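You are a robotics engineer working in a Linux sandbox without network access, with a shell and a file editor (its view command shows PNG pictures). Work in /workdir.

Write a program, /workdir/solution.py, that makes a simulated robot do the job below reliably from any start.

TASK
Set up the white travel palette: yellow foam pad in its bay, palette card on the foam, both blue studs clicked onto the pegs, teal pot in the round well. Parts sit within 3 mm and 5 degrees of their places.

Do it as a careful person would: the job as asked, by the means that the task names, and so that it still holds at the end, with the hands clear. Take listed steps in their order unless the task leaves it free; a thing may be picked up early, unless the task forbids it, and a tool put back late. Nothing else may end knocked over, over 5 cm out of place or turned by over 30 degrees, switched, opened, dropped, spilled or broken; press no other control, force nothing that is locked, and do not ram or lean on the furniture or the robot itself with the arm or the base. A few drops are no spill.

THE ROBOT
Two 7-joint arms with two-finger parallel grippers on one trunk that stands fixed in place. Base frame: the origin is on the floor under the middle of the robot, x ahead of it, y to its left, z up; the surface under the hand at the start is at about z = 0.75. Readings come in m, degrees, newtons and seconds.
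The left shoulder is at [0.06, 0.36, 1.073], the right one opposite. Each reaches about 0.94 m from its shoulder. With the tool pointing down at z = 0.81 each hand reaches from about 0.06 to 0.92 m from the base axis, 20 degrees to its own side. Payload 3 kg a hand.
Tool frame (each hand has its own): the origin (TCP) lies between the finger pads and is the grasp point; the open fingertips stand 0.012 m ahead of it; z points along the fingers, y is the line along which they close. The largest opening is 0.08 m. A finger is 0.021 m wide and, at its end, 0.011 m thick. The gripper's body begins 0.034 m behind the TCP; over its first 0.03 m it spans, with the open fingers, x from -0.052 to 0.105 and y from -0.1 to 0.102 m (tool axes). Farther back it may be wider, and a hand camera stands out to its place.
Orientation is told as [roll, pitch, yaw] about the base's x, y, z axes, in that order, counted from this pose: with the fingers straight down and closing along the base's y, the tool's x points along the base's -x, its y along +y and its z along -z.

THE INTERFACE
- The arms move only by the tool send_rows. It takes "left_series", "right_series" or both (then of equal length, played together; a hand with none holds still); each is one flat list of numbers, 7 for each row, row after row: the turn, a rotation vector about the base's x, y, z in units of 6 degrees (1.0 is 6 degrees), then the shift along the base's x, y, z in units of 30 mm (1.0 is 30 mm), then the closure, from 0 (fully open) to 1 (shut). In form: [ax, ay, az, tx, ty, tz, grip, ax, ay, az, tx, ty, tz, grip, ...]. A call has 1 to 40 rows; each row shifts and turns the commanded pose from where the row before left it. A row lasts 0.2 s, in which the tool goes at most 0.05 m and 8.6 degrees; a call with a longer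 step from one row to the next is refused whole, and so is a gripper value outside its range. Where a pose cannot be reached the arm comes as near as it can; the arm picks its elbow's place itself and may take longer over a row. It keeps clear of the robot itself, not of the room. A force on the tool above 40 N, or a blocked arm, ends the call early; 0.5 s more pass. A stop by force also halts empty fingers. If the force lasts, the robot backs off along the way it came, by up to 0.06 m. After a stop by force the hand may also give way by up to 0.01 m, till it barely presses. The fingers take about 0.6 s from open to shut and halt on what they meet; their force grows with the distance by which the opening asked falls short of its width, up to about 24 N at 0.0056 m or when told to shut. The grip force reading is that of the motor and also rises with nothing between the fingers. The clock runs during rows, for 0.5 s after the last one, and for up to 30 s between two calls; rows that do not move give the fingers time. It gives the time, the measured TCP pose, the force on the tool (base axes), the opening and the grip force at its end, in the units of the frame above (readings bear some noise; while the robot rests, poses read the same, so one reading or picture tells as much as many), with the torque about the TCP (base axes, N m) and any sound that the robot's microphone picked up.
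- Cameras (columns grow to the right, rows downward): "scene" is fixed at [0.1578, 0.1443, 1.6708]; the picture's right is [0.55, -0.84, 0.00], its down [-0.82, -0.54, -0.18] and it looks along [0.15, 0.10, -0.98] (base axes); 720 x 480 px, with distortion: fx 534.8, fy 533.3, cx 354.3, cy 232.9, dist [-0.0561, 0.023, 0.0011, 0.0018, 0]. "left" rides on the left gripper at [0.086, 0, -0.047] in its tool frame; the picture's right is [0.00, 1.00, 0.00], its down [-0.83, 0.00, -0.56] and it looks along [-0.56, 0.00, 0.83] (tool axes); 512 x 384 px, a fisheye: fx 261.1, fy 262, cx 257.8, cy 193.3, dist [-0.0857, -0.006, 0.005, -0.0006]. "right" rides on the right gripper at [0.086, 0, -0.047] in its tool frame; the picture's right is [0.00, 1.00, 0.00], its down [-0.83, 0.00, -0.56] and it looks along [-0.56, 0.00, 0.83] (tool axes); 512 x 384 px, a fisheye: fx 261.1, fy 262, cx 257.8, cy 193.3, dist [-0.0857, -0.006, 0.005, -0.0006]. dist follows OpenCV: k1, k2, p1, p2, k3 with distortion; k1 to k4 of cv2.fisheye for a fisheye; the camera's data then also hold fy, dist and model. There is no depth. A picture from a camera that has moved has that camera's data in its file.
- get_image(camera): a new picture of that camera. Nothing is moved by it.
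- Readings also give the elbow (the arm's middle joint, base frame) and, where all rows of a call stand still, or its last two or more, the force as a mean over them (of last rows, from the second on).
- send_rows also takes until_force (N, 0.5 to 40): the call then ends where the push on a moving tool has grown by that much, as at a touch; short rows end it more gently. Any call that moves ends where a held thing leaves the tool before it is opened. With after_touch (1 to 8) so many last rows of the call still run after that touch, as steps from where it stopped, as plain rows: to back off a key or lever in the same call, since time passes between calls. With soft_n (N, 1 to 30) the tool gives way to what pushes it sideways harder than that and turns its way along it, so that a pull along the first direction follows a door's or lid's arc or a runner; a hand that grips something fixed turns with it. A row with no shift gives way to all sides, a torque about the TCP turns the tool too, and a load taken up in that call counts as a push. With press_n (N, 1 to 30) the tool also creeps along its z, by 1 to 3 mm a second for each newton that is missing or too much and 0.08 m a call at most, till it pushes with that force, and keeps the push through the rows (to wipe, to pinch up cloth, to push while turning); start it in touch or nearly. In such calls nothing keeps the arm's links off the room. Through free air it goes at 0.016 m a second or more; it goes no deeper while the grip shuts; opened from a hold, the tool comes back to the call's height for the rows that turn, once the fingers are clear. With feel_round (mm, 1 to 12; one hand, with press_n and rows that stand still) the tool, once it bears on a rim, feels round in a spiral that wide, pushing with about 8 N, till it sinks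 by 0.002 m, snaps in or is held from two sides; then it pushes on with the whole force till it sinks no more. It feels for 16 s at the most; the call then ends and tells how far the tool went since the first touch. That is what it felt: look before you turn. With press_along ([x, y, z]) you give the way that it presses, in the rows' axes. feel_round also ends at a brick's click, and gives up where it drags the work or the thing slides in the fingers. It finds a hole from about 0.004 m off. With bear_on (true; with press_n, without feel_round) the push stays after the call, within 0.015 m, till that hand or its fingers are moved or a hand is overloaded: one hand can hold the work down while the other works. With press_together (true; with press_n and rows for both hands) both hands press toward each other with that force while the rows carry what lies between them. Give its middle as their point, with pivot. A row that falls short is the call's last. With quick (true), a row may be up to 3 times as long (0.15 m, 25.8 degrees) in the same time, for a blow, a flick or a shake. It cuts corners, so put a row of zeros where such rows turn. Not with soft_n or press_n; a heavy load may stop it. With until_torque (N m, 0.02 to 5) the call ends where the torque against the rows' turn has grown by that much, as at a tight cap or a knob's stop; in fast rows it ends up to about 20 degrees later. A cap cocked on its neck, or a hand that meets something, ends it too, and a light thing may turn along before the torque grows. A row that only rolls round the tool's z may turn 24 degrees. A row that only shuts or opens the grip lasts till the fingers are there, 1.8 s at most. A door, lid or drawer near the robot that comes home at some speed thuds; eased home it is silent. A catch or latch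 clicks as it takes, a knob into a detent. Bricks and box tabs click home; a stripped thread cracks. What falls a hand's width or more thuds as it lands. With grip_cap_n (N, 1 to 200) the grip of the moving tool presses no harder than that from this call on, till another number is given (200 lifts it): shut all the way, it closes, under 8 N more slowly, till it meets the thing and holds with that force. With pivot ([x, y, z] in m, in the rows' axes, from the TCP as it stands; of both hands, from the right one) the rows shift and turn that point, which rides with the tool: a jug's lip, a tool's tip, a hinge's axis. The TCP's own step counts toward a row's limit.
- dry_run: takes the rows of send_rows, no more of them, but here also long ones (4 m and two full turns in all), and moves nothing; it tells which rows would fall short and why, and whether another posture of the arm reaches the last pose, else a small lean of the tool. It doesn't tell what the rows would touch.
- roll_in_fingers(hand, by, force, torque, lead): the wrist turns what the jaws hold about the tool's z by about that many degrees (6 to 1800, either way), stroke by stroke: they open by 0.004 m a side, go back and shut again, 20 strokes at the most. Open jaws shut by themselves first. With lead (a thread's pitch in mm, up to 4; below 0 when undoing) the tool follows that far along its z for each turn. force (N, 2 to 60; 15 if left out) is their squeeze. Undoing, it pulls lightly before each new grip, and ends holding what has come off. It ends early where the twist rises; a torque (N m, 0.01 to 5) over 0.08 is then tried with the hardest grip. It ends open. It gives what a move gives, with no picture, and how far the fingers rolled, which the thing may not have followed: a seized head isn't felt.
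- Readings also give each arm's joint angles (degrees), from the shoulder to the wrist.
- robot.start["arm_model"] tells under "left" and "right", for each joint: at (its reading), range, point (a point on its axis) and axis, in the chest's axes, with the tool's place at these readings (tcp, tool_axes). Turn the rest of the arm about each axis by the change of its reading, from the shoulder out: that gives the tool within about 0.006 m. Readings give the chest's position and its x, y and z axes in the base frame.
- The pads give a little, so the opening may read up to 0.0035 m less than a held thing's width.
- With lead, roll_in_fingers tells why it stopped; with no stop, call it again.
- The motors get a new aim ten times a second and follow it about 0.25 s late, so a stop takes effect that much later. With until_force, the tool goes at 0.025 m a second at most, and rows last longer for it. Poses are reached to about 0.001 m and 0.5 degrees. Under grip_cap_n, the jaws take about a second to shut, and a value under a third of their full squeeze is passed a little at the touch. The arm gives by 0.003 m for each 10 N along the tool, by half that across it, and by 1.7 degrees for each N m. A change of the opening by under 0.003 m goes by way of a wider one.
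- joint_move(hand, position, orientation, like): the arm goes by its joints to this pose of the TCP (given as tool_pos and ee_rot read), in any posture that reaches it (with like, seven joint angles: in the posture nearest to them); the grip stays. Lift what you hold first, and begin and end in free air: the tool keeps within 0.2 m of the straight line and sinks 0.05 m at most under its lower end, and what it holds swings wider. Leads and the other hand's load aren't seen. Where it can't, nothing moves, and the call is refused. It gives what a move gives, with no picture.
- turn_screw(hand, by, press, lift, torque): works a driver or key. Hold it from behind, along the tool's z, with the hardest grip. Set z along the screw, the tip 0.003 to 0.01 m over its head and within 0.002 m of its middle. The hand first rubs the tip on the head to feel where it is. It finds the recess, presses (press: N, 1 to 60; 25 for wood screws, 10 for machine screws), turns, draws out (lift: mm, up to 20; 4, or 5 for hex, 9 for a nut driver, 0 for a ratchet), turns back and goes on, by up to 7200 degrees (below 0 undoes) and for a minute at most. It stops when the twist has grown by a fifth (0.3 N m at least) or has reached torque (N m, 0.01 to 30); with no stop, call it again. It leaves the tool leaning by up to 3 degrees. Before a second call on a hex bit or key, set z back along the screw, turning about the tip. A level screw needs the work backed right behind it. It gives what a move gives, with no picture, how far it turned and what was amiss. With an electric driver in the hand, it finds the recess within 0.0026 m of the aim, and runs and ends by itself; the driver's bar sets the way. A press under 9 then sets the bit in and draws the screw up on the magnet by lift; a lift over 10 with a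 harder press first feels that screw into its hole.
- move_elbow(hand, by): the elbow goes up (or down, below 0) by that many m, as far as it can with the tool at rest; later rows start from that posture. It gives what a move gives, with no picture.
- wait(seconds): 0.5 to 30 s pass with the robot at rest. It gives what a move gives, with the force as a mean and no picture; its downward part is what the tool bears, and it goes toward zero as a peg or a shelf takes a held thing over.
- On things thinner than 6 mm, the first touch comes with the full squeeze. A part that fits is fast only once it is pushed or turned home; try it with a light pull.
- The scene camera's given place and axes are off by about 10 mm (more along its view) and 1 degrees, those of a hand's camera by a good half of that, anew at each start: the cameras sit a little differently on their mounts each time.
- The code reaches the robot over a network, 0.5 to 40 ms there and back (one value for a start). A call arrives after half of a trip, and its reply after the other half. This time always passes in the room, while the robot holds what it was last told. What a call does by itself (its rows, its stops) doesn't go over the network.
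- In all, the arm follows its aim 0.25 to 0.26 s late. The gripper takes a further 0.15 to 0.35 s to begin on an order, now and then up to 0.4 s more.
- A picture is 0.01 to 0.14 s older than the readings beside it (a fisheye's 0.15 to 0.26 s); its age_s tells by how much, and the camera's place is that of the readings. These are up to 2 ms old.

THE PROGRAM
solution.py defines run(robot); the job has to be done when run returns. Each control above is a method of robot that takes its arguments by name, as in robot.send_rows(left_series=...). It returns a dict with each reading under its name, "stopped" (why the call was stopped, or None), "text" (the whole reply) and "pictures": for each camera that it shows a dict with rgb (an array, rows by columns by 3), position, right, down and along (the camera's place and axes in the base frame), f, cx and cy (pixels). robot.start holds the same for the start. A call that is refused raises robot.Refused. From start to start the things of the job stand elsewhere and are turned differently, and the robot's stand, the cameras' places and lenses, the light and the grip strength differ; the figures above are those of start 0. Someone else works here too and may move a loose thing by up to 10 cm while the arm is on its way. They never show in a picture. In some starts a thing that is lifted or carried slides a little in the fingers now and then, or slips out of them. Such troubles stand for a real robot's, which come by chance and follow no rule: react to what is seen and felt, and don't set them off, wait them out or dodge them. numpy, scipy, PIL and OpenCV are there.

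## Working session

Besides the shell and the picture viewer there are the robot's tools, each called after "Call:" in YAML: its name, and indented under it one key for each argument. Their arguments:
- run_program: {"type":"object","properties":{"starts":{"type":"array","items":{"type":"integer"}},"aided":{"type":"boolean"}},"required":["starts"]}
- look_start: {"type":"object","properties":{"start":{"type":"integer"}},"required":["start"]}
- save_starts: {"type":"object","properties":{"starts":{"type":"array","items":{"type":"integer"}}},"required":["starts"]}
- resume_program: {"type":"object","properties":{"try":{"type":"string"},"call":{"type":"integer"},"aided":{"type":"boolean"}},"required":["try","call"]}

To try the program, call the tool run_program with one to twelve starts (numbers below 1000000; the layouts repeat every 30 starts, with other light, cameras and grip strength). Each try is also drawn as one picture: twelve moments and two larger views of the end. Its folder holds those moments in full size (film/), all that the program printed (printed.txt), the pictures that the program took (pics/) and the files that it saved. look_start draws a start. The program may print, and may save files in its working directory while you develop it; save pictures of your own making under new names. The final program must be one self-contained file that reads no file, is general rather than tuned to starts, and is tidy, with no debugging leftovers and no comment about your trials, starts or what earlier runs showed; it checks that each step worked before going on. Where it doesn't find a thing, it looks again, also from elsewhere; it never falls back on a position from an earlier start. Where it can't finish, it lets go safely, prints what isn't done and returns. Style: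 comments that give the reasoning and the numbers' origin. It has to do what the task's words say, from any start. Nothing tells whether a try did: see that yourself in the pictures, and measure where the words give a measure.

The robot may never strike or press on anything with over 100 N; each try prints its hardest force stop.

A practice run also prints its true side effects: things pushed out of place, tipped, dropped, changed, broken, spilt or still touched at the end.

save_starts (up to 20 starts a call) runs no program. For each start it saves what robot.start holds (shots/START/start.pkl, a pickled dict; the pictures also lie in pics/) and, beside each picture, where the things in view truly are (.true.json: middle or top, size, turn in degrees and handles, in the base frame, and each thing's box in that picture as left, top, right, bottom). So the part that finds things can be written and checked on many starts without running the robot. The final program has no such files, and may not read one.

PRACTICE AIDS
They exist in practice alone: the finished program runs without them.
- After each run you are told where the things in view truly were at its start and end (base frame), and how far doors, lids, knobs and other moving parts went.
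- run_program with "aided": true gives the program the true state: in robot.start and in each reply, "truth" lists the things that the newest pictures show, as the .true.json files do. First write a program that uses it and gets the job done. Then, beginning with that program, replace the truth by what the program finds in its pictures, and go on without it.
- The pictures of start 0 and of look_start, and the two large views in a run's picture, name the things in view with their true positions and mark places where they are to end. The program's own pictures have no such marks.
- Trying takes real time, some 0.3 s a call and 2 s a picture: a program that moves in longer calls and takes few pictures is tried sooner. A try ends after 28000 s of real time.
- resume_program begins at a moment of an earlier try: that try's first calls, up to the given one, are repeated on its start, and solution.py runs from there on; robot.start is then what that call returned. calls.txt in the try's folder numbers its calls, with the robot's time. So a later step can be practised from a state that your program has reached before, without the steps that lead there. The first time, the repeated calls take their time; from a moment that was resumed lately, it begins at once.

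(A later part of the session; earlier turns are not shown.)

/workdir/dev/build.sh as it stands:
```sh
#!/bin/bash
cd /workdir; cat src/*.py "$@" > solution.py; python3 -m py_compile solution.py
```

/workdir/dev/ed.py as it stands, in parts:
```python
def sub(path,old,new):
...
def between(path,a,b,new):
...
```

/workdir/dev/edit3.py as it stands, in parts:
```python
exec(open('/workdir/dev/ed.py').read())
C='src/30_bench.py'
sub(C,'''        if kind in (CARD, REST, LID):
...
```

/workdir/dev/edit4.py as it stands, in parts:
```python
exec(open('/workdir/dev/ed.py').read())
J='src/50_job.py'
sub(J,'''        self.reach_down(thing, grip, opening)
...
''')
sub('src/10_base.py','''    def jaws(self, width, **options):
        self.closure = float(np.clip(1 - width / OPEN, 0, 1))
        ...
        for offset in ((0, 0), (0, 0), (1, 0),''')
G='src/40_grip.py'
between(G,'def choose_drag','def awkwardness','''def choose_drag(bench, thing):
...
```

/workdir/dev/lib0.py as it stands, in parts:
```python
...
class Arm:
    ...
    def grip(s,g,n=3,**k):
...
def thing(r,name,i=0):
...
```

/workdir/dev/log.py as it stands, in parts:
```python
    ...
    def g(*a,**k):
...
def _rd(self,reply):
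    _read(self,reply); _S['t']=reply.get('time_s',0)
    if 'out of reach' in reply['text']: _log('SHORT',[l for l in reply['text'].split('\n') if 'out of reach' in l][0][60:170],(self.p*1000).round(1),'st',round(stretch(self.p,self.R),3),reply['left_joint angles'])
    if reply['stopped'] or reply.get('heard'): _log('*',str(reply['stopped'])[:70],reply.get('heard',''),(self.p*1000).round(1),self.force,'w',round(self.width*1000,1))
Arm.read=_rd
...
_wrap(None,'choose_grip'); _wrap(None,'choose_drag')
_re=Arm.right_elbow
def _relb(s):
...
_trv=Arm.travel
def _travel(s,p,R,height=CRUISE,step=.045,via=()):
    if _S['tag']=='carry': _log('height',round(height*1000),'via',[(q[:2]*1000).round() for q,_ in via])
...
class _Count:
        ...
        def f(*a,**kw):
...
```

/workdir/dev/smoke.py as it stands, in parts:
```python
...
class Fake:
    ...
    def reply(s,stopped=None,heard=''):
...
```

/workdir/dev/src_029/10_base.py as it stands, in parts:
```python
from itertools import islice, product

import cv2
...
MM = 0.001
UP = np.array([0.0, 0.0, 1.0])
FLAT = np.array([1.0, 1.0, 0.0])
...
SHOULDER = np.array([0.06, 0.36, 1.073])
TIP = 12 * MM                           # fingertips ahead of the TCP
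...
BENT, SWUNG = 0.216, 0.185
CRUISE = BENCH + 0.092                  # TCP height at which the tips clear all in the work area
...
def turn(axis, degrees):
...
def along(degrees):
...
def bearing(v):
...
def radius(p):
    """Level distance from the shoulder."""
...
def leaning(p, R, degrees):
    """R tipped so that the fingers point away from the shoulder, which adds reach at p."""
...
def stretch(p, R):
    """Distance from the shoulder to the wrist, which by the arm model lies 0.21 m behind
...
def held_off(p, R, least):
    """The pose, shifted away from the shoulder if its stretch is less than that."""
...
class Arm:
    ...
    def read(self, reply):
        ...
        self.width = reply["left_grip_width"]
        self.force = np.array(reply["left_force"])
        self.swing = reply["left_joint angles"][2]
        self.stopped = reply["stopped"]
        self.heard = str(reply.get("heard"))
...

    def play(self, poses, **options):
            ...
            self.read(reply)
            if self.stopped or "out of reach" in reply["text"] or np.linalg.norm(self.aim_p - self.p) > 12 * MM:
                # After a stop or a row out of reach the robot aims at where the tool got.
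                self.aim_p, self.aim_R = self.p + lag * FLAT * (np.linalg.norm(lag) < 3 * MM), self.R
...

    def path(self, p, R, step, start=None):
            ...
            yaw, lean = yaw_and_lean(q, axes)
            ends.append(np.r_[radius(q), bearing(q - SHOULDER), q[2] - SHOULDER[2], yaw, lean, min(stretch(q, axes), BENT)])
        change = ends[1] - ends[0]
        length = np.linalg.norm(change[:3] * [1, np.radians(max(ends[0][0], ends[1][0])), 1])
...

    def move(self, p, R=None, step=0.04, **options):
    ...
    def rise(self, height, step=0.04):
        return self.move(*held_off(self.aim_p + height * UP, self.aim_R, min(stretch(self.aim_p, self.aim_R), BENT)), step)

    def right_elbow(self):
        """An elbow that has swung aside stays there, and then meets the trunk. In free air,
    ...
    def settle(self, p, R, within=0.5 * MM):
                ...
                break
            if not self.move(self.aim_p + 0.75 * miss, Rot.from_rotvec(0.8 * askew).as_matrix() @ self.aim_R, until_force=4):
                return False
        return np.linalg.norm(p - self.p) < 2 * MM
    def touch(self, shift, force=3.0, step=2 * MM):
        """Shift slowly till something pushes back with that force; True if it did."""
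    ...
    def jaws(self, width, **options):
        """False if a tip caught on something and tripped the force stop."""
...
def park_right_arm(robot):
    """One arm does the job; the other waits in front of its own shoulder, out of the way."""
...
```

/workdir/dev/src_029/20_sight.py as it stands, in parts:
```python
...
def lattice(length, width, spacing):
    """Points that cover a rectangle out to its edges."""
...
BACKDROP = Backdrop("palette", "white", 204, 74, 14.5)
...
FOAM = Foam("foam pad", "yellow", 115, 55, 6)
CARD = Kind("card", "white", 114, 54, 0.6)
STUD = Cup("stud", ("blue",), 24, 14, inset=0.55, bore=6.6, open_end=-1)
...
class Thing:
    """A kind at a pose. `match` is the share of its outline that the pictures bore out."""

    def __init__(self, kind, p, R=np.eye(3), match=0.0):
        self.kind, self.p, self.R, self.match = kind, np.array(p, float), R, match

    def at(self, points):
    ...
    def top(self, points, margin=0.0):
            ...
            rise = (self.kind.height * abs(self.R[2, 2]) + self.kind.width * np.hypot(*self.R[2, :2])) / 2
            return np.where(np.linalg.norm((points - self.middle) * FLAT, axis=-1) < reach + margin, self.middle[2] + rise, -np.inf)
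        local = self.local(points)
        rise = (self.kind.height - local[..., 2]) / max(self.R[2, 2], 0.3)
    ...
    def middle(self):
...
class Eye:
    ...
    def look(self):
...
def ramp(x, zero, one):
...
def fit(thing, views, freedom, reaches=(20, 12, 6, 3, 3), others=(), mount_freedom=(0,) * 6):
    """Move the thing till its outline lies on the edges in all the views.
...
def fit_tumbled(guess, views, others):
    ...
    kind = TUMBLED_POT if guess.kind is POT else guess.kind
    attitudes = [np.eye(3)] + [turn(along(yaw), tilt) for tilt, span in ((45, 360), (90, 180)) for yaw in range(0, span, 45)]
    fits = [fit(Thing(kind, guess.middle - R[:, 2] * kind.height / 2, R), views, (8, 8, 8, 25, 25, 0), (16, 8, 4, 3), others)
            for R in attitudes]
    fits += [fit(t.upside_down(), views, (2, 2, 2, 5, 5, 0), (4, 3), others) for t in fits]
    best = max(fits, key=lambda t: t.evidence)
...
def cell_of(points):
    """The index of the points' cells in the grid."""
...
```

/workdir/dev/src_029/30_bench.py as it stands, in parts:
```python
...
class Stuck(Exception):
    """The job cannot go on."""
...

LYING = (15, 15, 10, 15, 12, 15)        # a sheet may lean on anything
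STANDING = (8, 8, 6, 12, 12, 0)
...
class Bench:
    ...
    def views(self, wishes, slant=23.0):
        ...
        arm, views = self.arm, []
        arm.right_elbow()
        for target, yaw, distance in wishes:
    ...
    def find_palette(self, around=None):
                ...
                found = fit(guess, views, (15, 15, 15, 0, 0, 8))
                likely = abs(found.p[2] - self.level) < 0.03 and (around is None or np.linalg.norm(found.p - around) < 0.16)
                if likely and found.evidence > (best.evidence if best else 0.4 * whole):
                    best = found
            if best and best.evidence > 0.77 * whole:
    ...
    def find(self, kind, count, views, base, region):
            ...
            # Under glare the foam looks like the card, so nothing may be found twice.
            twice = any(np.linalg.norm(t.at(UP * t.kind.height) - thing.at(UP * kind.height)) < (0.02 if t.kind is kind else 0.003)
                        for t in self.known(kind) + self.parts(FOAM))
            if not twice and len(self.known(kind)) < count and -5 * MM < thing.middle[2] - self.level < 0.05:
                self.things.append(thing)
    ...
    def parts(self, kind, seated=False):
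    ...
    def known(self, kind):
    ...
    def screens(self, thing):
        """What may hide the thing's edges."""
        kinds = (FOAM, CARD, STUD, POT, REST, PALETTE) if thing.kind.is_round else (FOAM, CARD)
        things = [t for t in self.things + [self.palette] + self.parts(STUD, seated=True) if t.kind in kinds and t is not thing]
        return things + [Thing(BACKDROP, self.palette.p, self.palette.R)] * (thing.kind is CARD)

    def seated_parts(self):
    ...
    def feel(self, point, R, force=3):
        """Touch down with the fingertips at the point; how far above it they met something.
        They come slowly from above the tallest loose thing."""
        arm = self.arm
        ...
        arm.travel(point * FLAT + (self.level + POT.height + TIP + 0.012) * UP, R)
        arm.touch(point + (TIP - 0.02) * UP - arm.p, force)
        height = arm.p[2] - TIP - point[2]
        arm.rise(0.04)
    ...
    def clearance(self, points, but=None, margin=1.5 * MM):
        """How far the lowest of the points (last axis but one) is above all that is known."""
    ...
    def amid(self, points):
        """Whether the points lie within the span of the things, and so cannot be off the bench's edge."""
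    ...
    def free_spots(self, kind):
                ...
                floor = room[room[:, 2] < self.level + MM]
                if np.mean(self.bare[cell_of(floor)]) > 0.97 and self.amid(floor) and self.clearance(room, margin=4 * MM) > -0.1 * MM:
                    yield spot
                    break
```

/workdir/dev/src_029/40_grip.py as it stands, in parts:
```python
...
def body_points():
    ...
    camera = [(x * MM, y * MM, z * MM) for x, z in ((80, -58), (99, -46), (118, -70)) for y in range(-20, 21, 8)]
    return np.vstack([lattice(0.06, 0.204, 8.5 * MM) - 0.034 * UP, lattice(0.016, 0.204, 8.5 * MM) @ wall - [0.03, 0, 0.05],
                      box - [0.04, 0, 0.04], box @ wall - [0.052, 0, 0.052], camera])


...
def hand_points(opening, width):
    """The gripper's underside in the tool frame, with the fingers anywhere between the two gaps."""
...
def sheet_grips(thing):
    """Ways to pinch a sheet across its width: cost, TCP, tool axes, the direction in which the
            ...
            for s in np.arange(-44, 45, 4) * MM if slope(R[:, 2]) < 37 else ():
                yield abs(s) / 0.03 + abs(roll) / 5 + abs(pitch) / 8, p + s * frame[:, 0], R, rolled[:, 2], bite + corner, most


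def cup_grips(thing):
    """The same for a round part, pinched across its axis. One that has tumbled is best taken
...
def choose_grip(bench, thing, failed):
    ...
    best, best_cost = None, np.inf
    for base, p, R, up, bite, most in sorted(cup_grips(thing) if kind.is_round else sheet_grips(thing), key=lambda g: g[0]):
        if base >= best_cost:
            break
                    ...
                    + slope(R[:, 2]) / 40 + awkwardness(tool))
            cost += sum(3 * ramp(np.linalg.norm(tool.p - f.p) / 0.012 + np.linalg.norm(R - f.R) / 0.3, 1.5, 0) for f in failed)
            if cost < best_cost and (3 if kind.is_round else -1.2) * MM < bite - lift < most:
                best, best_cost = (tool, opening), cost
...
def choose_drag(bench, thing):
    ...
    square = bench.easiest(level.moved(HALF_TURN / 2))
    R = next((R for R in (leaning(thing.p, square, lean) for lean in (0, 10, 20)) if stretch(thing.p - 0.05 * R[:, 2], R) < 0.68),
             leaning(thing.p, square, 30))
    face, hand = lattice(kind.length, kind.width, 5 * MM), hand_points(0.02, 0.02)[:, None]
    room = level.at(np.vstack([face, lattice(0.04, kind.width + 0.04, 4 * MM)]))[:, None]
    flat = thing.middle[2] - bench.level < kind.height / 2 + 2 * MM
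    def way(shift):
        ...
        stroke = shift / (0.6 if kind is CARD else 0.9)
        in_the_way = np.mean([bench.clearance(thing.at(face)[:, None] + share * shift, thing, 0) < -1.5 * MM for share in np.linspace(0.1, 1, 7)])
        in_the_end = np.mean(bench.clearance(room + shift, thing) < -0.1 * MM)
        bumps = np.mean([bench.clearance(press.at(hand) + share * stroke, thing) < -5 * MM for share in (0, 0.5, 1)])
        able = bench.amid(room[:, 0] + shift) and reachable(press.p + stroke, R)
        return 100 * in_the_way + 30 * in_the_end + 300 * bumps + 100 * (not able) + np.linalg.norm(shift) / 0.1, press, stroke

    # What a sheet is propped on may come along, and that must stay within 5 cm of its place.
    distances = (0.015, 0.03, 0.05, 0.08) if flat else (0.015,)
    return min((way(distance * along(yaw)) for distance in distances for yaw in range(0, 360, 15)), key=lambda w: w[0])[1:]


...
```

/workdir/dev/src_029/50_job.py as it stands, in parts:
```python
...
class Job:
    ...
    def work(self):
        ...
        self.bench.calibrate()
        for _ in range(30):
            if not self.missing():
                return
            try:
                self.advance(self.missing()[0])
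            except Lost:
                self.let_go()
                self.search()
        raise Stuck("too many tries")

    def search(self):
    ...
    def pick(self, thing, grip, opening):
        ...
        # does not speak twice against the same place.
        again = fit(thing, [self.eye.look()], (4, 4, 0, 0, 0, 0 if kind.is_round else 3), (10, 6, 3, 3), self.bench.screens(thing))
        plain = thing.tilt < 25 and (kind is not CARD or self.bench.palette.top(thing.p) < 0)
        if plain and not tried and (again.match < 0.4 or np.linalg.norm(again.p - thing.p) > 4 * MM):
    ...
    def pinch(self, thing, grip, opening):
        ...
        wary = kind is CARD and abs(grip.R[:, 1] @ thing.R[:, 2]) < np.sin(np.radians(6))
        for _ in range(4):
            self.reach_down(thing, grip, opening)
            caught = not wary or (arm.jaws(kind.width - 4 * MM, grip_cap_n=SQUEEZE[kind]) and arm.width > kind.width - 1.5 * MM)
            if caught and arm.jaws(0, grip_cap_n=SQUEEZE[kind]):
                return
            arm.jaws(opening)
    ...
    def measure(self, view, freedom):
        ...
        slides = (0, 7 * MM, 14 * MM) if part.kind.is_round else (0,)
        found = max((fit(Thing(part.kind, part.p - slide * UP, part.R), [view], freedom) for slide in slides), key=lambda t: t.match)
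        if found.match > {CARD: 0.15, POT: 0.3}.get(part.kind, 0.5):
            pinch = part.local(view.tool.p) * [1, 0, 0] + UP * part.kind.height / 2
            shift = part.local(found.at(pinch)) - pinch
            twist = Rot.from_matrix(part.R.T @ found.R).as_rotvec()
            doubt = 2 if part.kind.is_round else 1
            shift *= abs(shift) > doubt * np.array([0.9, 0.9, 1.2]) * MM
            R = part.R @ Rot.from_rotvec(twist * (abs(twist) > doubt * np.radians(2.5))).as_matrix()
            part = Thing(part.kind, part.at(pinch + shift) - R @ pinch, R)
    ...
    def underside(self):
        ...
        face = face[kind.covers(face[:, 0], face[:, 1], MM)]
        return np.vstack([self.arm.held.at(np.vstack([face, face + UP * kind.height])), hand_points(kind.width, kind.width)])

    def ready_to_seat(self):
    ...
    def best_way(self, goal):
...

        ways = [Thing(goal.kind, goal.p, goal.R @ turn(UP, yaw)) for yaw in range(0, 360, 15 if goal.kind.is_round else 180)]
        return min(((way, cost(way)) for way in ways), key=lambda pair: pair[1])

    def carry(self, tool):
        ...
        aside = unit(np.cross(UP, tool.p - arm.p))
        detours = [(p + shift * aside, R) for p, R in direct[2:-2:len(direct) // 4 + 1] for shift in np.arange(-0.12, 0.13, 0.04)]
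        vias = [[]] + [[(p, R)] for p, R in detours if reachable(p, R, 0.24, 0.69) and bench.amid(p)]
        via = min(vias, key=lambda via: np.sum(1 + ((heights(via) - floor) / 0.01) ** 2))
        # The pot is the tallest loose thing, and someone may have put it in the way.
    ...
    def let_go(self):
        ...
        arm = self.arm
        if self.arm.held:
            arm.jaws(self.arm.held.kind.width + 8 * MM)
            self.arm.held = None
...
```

```bash
cd /workdir && cat > /tmp/tidy.py <<'EOF'
exec(open('/workdir/dev/ed.py').read())
B,S,N,G,J=('src/'+f for f in ('10_base.py','20_sight.py','30_bench.py','40_grip.py','50_job.py'))

sub(B,'from itertools import islice, product\n','''"""Set up the travel palette: foam pad, card, both studs and the pot, in that order.

The left arm does all of it, guided by its own camera. The seats leave about 1 mm of play, far
less than the cameras' given places are good for, so the camera is first calibrated on the
palette's outline and the bench's height is felt. Things are then found by colour and placed
exactly by fitting their outlines to several pictures at once.

Each round looks at the next part from close by, pinches it where the fingers have room, sees how
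it sits in them, carries it low and seats it. Then the palette is looked at and felt, and only
what is found seated counts as done. So a slip, a drop or a shoved thing just means another round.

Lengths are in m and angles in degrees, unless marked; poses are in the robot's base frame.
"""
from itertools import islice, product
''')
sub(B,'''            if self.stopped or "out of reach" in reply["text"] or np.linalg.norm(self.aim_p - self.p) > 12 * MM:
''','''            fell_short = "out of reach" in reply["text"] or np.linalg.norm(self.aim_p - self.p) > 12 * MM
            if self.stopped or fell_short:
''')
sub(B,'''            ends.append(np.r_[radius(q), bearing(q - SHOULDER), q[2] - SHOULDER[2], yaw, lean, min(stretch(q, axes), BENT)])
''','''            polar = radius(q), bearing(q - SHOULDER), q[2] - SHOULDER[2]
            ends.append(np.r_[polar, yaw, lean, min(stretch(q, axes), BENT)])
''')
sub(B,'''        return self.move(*held_off(self.aim_p + height * UP, self.aim_R, min(stretch(self.aim_p, self.aim_R), BENT)), step)
''','''        least = min(stretch(self.aim_p, self.aim_R), BENT)
        return self.move(*held_off(self.aim_p + height * UP, self.aim_R, least), step)
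''')
sub(B,'''            if not self.move(self.aim_p + 0.75 * miss, Rot.from_rotvec(0.8 * askew).as_matrix() @ self.aim_R, until_force=4):
''','''            righted = Rot.from_rotvec(0.8 * askew).as_matrix() @ self.aim_R
            if not self.move(self.aim_p + 0.75 * miss, righted, until_force=4):
''')
sub(B,'def right_elbow(self):','def reset_elbow(self):')
sub(N,'arm.right_elbow()','arm.reset_elbow()')
sub(B,'''        self.force = np.array(reply["left_force"])
''','')
sub(B,'''        self.swing = reply["left_joint angles"][2]
''','''        self.swing = reply["left_joint angles"][2]      # of the elbow, out of the arm's upright plane
''')

sub(S,'''    """A kind at a pose. `match` is the share of its outline that the pictures bore out."""
''','''    """A kind at a pose, or without a kind, a bare pose. `match` is the share of its outline that
    the pictures bore out; `evidence` also grows with how much of it was in sight."""
''')
sub(S,'''        self.kind, self.p, self.R, self.match = kind, np.array(p, float), R, match
''','''        self.kind, self.p, self.R = kind, np.array(p, float), R
        self.match, self.evidence = match, 0.0
''')
sub(S,'''            return np.where(np.linalg.norm((points - self.middle) * FLAT, axis=-1) < reach + margin, self.middle[2] + rise, -np.inf)
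''','''            over = np.linalg.norm((points - self.middle) * FLAT, axis=-1) < reach + margin
            return np.where(over, self.middle[2] + rise, -np.inf)
''')
sub(S,'''    attitudes = [np.eye(3)] + [turn(along(yaw), tilt) for tilt, span in ((45, 360), (90, 180)) for yaw in range(0, span, 45)]
    fits = [fit(Thing(kind, guess.middle - R[:, 2] * kind.height / 2, R), views, (8, 8, 8, 25, 25, 0), (16, 8, 4, 3), others)
            for R in attitudes]
''','''    attitudes = [turn(along(yaw), tilt) for tilt, span in ((0, 1), (45, 360), (90, 180)) for yaw in range(0, span, 45)]
    guesses = [Thing(kind, guess.middle - R[:, 2] * kind.height / 2, R) for R in attitudes]
    fits = [fit(t, views, (8, 8, 8, 25, 25, 0), (16, 8, 4, 3), others) for t in guesses]
''')

sub(N,'''                likely = abs(found.p[2] - self.level) < 0.03 and (around is None or np.linalg.norm(found.p - around) < 0.16)
                if likely and found.evidence > (best.evidence if best else 0.4 * whole):
''','''                on_bench = abs(found.p[2] - self.level) < 0.03
                near = around is None or np.linalg.norm(found.p - around) < 0.16     # a shove is 10 cm at most
                if on_bench and near and found.evidence > (best.evidence if best else 0.4 * whole):
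''')
sub(N,'''            twice = any(np.linalg.norm(t.at(UP * t.kind.height) - thing.at(UP * kind.height)) < (0.02 if t.kind is kind else 0.003)
                        for t in self.known(kind) + self.parts(FOAM))
''','''            top = thing.at(UP * kind.height)
            twice = any(np.linalg.norm(t.at(UP * t.kind.height) - top) < (20 if t.kind is kind else 3) * MM
                        for t in self.known(kind) + self.parts(FOAM))
''')
sub(N,'''        things = [t for t in self.things + [self.palette] + self.parts(STUD, seated=True) if t.kind in kinds and t is not thing]
        return things + [Thing(BACKDROP, self.palette.p, self.palette.R)] * (thing.kind is CARD)
''','''        things = self.things + [self.palette] + self.parts(STUD, seated=True)
        backdrop = [Thing(BACKDROP, self.palette.p, self.palette.R)] if thing.kind is CARD else []
        return [t for t in things if t.kind in kinds and t is not thing] + backdrop
''')
sub(N,'''                if np.mean(self.bare[cell_of(floor)]) > 0.97 and self.amid(floor) and self.clearance(room, margin=4 * MM) > -0.1 * MM:
''','''                is_bare = np.mean(self.bare[cell_of(floor)]) > 0.97 and self.amid(floor)
                if is_bare and self.clearance(room, margin=4 * MM) > -0.1 * MM:
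''')
sub(N,'''        They come slowly from above the tallest loose thing."""''','''        They come from above the tallest loose thing, at 6 mm a second, as the bench is hard."""''')
sub(N,'''        arm.touch(point + (TIP - 0.02) * UP - arm.p, force)
''','''        arm.touch(point + (TIP - 0.02) * UP - arm.p, force, step=1.2 * MM)
''')
sub(N,'''LYING = (15, 15, 10, 15, 12, 15)''','''# Freedoms for the fit: likely errors of a first guess, as three shifts (mm) and three turns.
LYING = (15, 15, 10, 15, 12, 15)''')

sub(G,'''    return np.vstack([lattice(0.06, 0.204, 8.5 * MM) - 0.034 * UP, lattice(0.016, 0.204, 8.5 * MM) @ wall - [0.03, 0, 0.05],
''','''    return np.vstack([lattice(0.06, 0.204, 8.5 * MM) - 0.034 * UP,
                      lattice(0.016, 0.204, 8.5 * MM) @ wall - [0.03, 0, 0.05],
''')
sub(G,'''                yield abs(s) / 0.03 + abs(roll) / 5 + abs(pitch) / 8, p + s * frame[:, 0], R, rolled[:, 2], bite + corner, most
''','''                cost = abs(s) / 0.03 + abs(roll) / 5 + abs(pitch) / 8
                yield cost, p + s * frame[:, 0], R, rolled[:, 2], bite + corner, most
''')
sub(G,'''    for base, p, R, up, bite, most in sorted(cup_grips(thing) if kind.is_round else sheet_grips(thing), key=lambda g: g[0]):
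''','''    grips = cup_grips(thing) if kind.is_round else sheet_grips(thing)
    for base, p, R, up, bite, most in sorted(grips, key=lambda grip: grip[0]):
''')
sub(G,'''            cost += sum(3 * ramp(np.linalg.norm(tool.p - f.p) / 0.012 + np.linalg.norm(R - f.R) / 0.3, 1.5, 0) for f in failed)
''','''            for old in failed:          # a grip like one that failed is likely to fail too
                cost += 3 * ramp(np.linalg.norm(tool.p - old.p) / 0.012 + np.linalg.norm(R - old.R) / 0.3, 1.5, 0)
''')
sub(G,'''    R = next((R for R in (leaning(thing.p, square, lean) for lean in (0, 10, 20)) if stretch(thing.p - 0.05 * R[:, 2], R) < 0.68),
             leaning(thing.p, square, 30))
''','''    leans = [leaning(thing.p, square, lean) for lean in (0, 10, 20, 30)]
    R = next((R for R in leans if stretch(thing.p - 0.05 * R[:, 2], R) < 0.68), leans[-1])
''')
sub(G,'''    room = level.at(''','''    face_now = thing.at(face)[:, None]
    room = level.at(''')
sub(G,'''        in_the_way = np.mean([bench.clearance(thing.at(face)[:, None] + share * shift, thing, 0) < -1.5 * MM for share in np.linspace(0.1, 1, 7)])
''','''        in_the_way = np.mean([bench.clearance(face_now + share * shift, thing, 0) < -1.5 * MM
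                              for share in np.linspace(0.1, 1, 7)])
''')
sub(G,'''        return 100 * in_the_way + 30 * in_the_end + 300 * bumps + 100 * (not able) + np.linalg.norm(shift) / 0.1, press, stroke
''','''        cost = 100 * in_the_way + 30 * in_the_end + 300 * bumps + 100 * (not able) + np.linalg.norm(shift) / 0.1
        return cost, press, stroke
''')
sub(G,'''    return min((way(distance * along(yaw)) for distance in distances for yaw in range(0, 360, 15)), key=lambda w: w[0])[1:]
''','''    ways = (way(distance * along(yaw)) for distance in distances for yaw in range(0, 360, 15))
    return min(ways, key=lambda w: w[0])[1:]
''')

sub(J,'''        for _ in range(30):
            if not self.missing():
                return
            try:
                self.advance(self.missing()[0])
            except Lost:
                self.let_go()
                self.search()
        raise Stuck("too many tries")
''','''        for _ in range(30):
            try:
                self.advance(self.missing()[0])
            except Lost:
                self.let_go()
                self.search()
            if not self.missing():
                return
        raise Stuck("the parts do not stay in their places")
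''')
sub(J,'''        again = fit(thing, [self.eye.look()], (4, 4, 0, 0, 0, 0 if kind.is_round else 3), (10, 6, 3, 3), self.bench.screens(thing))
''','''        freedom = 4, 4, 0, 0, 0, 0 if kind.is_round else 3
        again = fit(thing, [self.eye.look()], freedom, (10, 6, 3, 3), self.bench.screens(thing))
''')
sub(J,'''        for _ in range(4):
            self.reach_down(thing, grip, opening)
            caught = not wary or (arm.jaws(kind.width - 4 * MM, grip_cap_n=SQUEEZE[kind]) and arm.width > kind.width - 1.5 * MM)
            if caught and arm.jaws(0, grip_cap_n=SQUEEZE[kind]):
''','''        cap = SQUEEZE[kind]
        for _ in range(4):
            self.reach_down(thing, grip, opening)
            caught = not wary or (arm.jaws(kind.width - 4 * MM, grip_cap_n=cap) and arm.width > kind.width - 1.5 * MM)
            if caught and arm.jaws(0, grip_cap_n=cap):
''')
sub(J,'''        found = max((fit(Thing(part.kind, part.p - slide * UP, part.R), [view], freedom) for slide in slides), key=lambda t: t.match)
''','''        guesses = [Thing(part.kind, part.p - slide * UP, part.R) for slide in slides]
        found = max((fit(guess, [view], freedom) for guess in guesses), key=lambda t: t.match)
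''')
sub(J,'''            twist = Rot.from_matrix(part.R.T @ found.R).as_rotvec()''','''            askew = Rot.from_matrix(part.R.T @ found.R).as_rotvec()''')
sub(J,'''Rot.from_rotvec(twist * (abs(twist) > doubt''','''Rot.from_rotvec(askew * (abs(askew) > doubt''')
sub(J,'''        return np.vstack([self.arm.held.at(np.vstack([face, face + UP * kind.height])), hand_points(kind.width, kind.width)])
''','''        part = self.arm.held.at(np.vstack([face, face + UP * kind.height]))
        return np.vstack([part, hand_points(kind.width, kind.width)])
''')
sub(J,'''        ways = [Thing(goal.kind, goal.p, goal.R @ turn(UP, yaw)) for yaw in range(0, 360, 15 if goal.kind.is_round else 180)]
''','''        yaws = range(0, 360, 15 if goal.kind.is_round else 180)
        ways = [Thing(goal.kind, goal.p, goal.R @ turn(UP, yaw)) for yaw in yaws]
''')
sub(J,'''        detours = [(p + shift * aside, R) for p, R in direct[2:-2:len(direct) // 4 + 1] for shift in np.arange(-0.12, 0.13, 0.04)]
''','''        detours = [(p + shift * aside, R)
                   for p, R in direct[2:-2:len(direct) // 4 + 1] for shift in np.arange(-0.12, 0.13, 0.04)]
''')
between(J,'''        if self.arm.held:
            arm.jaws(self.arm.held''',None,'''        if arm.held:
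            arm.jaws(arm.held.kind.width + 8 * MM)
            arm.held = None
        least = stretch(arm.aim_p, arm.aim_R) - 3 * MM
        arm.move(*held_off(arm.aim_p - 0.03 * arm.aim_R[:, 2], arm.aim_R, least), step=0.012)
        arm.closure = 0.0
        arm.move(*held_off(arm.aim_p * FLAT + max(arm.aim_p[2], CRUISE) * UP, arm.aim_R, BENT))


def run(robot):
    park_right_arm(robot)
    job = Job(robot)
    try:
        job.work()
    except Exception as trouble:        # whatever the cause, nothing may be left in the fingers
        print(f"Not done: {', '.join(job.missing())}. Reason: {trouble!r}")
        if job.arm.held:
            job.lower()
        job.let_go()
    job.arm.rise(0.12)                  # the hand ends well clear of the work
''')
EOF
python3 /tmp/tidy.py && sed -i 's/Arm.right_elbow/Arm.reset_elbow/g; s/,self.force,/,reply["left_force"],/' dev/log.py && grep -n "\.force\b" src/*.py dev/log.py | cut -c1-150; dev/build.sh; awk 'length > 120 {print FILENAME":"FNR": "length}' src/*.py
cat > /tmp/unused.py <<'EOF'
import ast,re,collections
s=open('/workdir/solution.py').read(); t=ast.parse(s)
names=collections.Counter()
for n in ast.walk(t):
    if isinstance(n,ast.Name) and isinstance(n.ctx,ast.Load): names[n.id]+=1
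    if isinstance(n,ast.Attribute) and isinstance(n.ctx,ast.Load): names[n.attr]+=1
for n in ast.walk(t):
    if isinstance(n,(ast.FunctionDef,ast.ClassDef)) and not names[n.name] and not n.name.startswith('__'): print('unused def',n.name)
    if isinstance(n,ast.Attribute) and isinstance(n.ctx,ast.Store) and not names[n.attr]: print('unused attr',n.attr)
    if isinstance(n,ast.alias) and not names[n.asname or n.name]: print('unused import',n.name)
    if isinstance(n,ast.FunctionDef):
        loads={m.id for m in ast.walk(n) if isinstance(m,ast.Name) and isinstance(m.ctx,ast.Load)}
        for m in ast.walk(n):
            if isinstance(m,ast.Name) and isinstance(m.ctx,ast.Store) and m.id not in loads and m.id!='_': print('unused local',n.name,m.id)
            if isinstance(m,ast.arg) and m.arg not in loads and m.arg!='self': print('unused arg',n.name,m.arg)
for n in t.body:
    if isinstance(n,ast.Assign):
        for m in ast.walk(n):
            if isinstance(m,ast.Name) and isinstance(m.ctx,ast.Store) and not names[m.id]: print('unused const',m.id)
EOF
python3 /tmp/unused.py; grep -n -i "trial\|start [0-9]\|runs\b\|debug\|layout\|truth\|tries" solution.py | cut -c1-160
```

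```text
dev/log.py:61:_wrap(Arm,'jaws',lambda r,a,w,*x:_log('jaws',round(w*1000,1),'->',round(a.width*1000,1),'at',(a.p*1000).round(1),a.force),True)
unused def run
unused arg edges eye
unused arg edges eye
86:    The last joint reads yaw minus the arm's bearing and runs from -209 to 119 degrees,
```

```bash
cd /workdir && sed -i 's/step=.045,via/step=.04,via/; s/_read(self,reply); _S/_read(self,reply); self.force=np.array(reply["left_force"]); _S/' dev/log.py && dev/build.sh && N=150 timeout 500 python3 dev/smoke.py 026_start150 2>&1 | tail -5; cp -r src dev/src_030; wc -l solution.py
```

```text
enough
1616 solution.py
```

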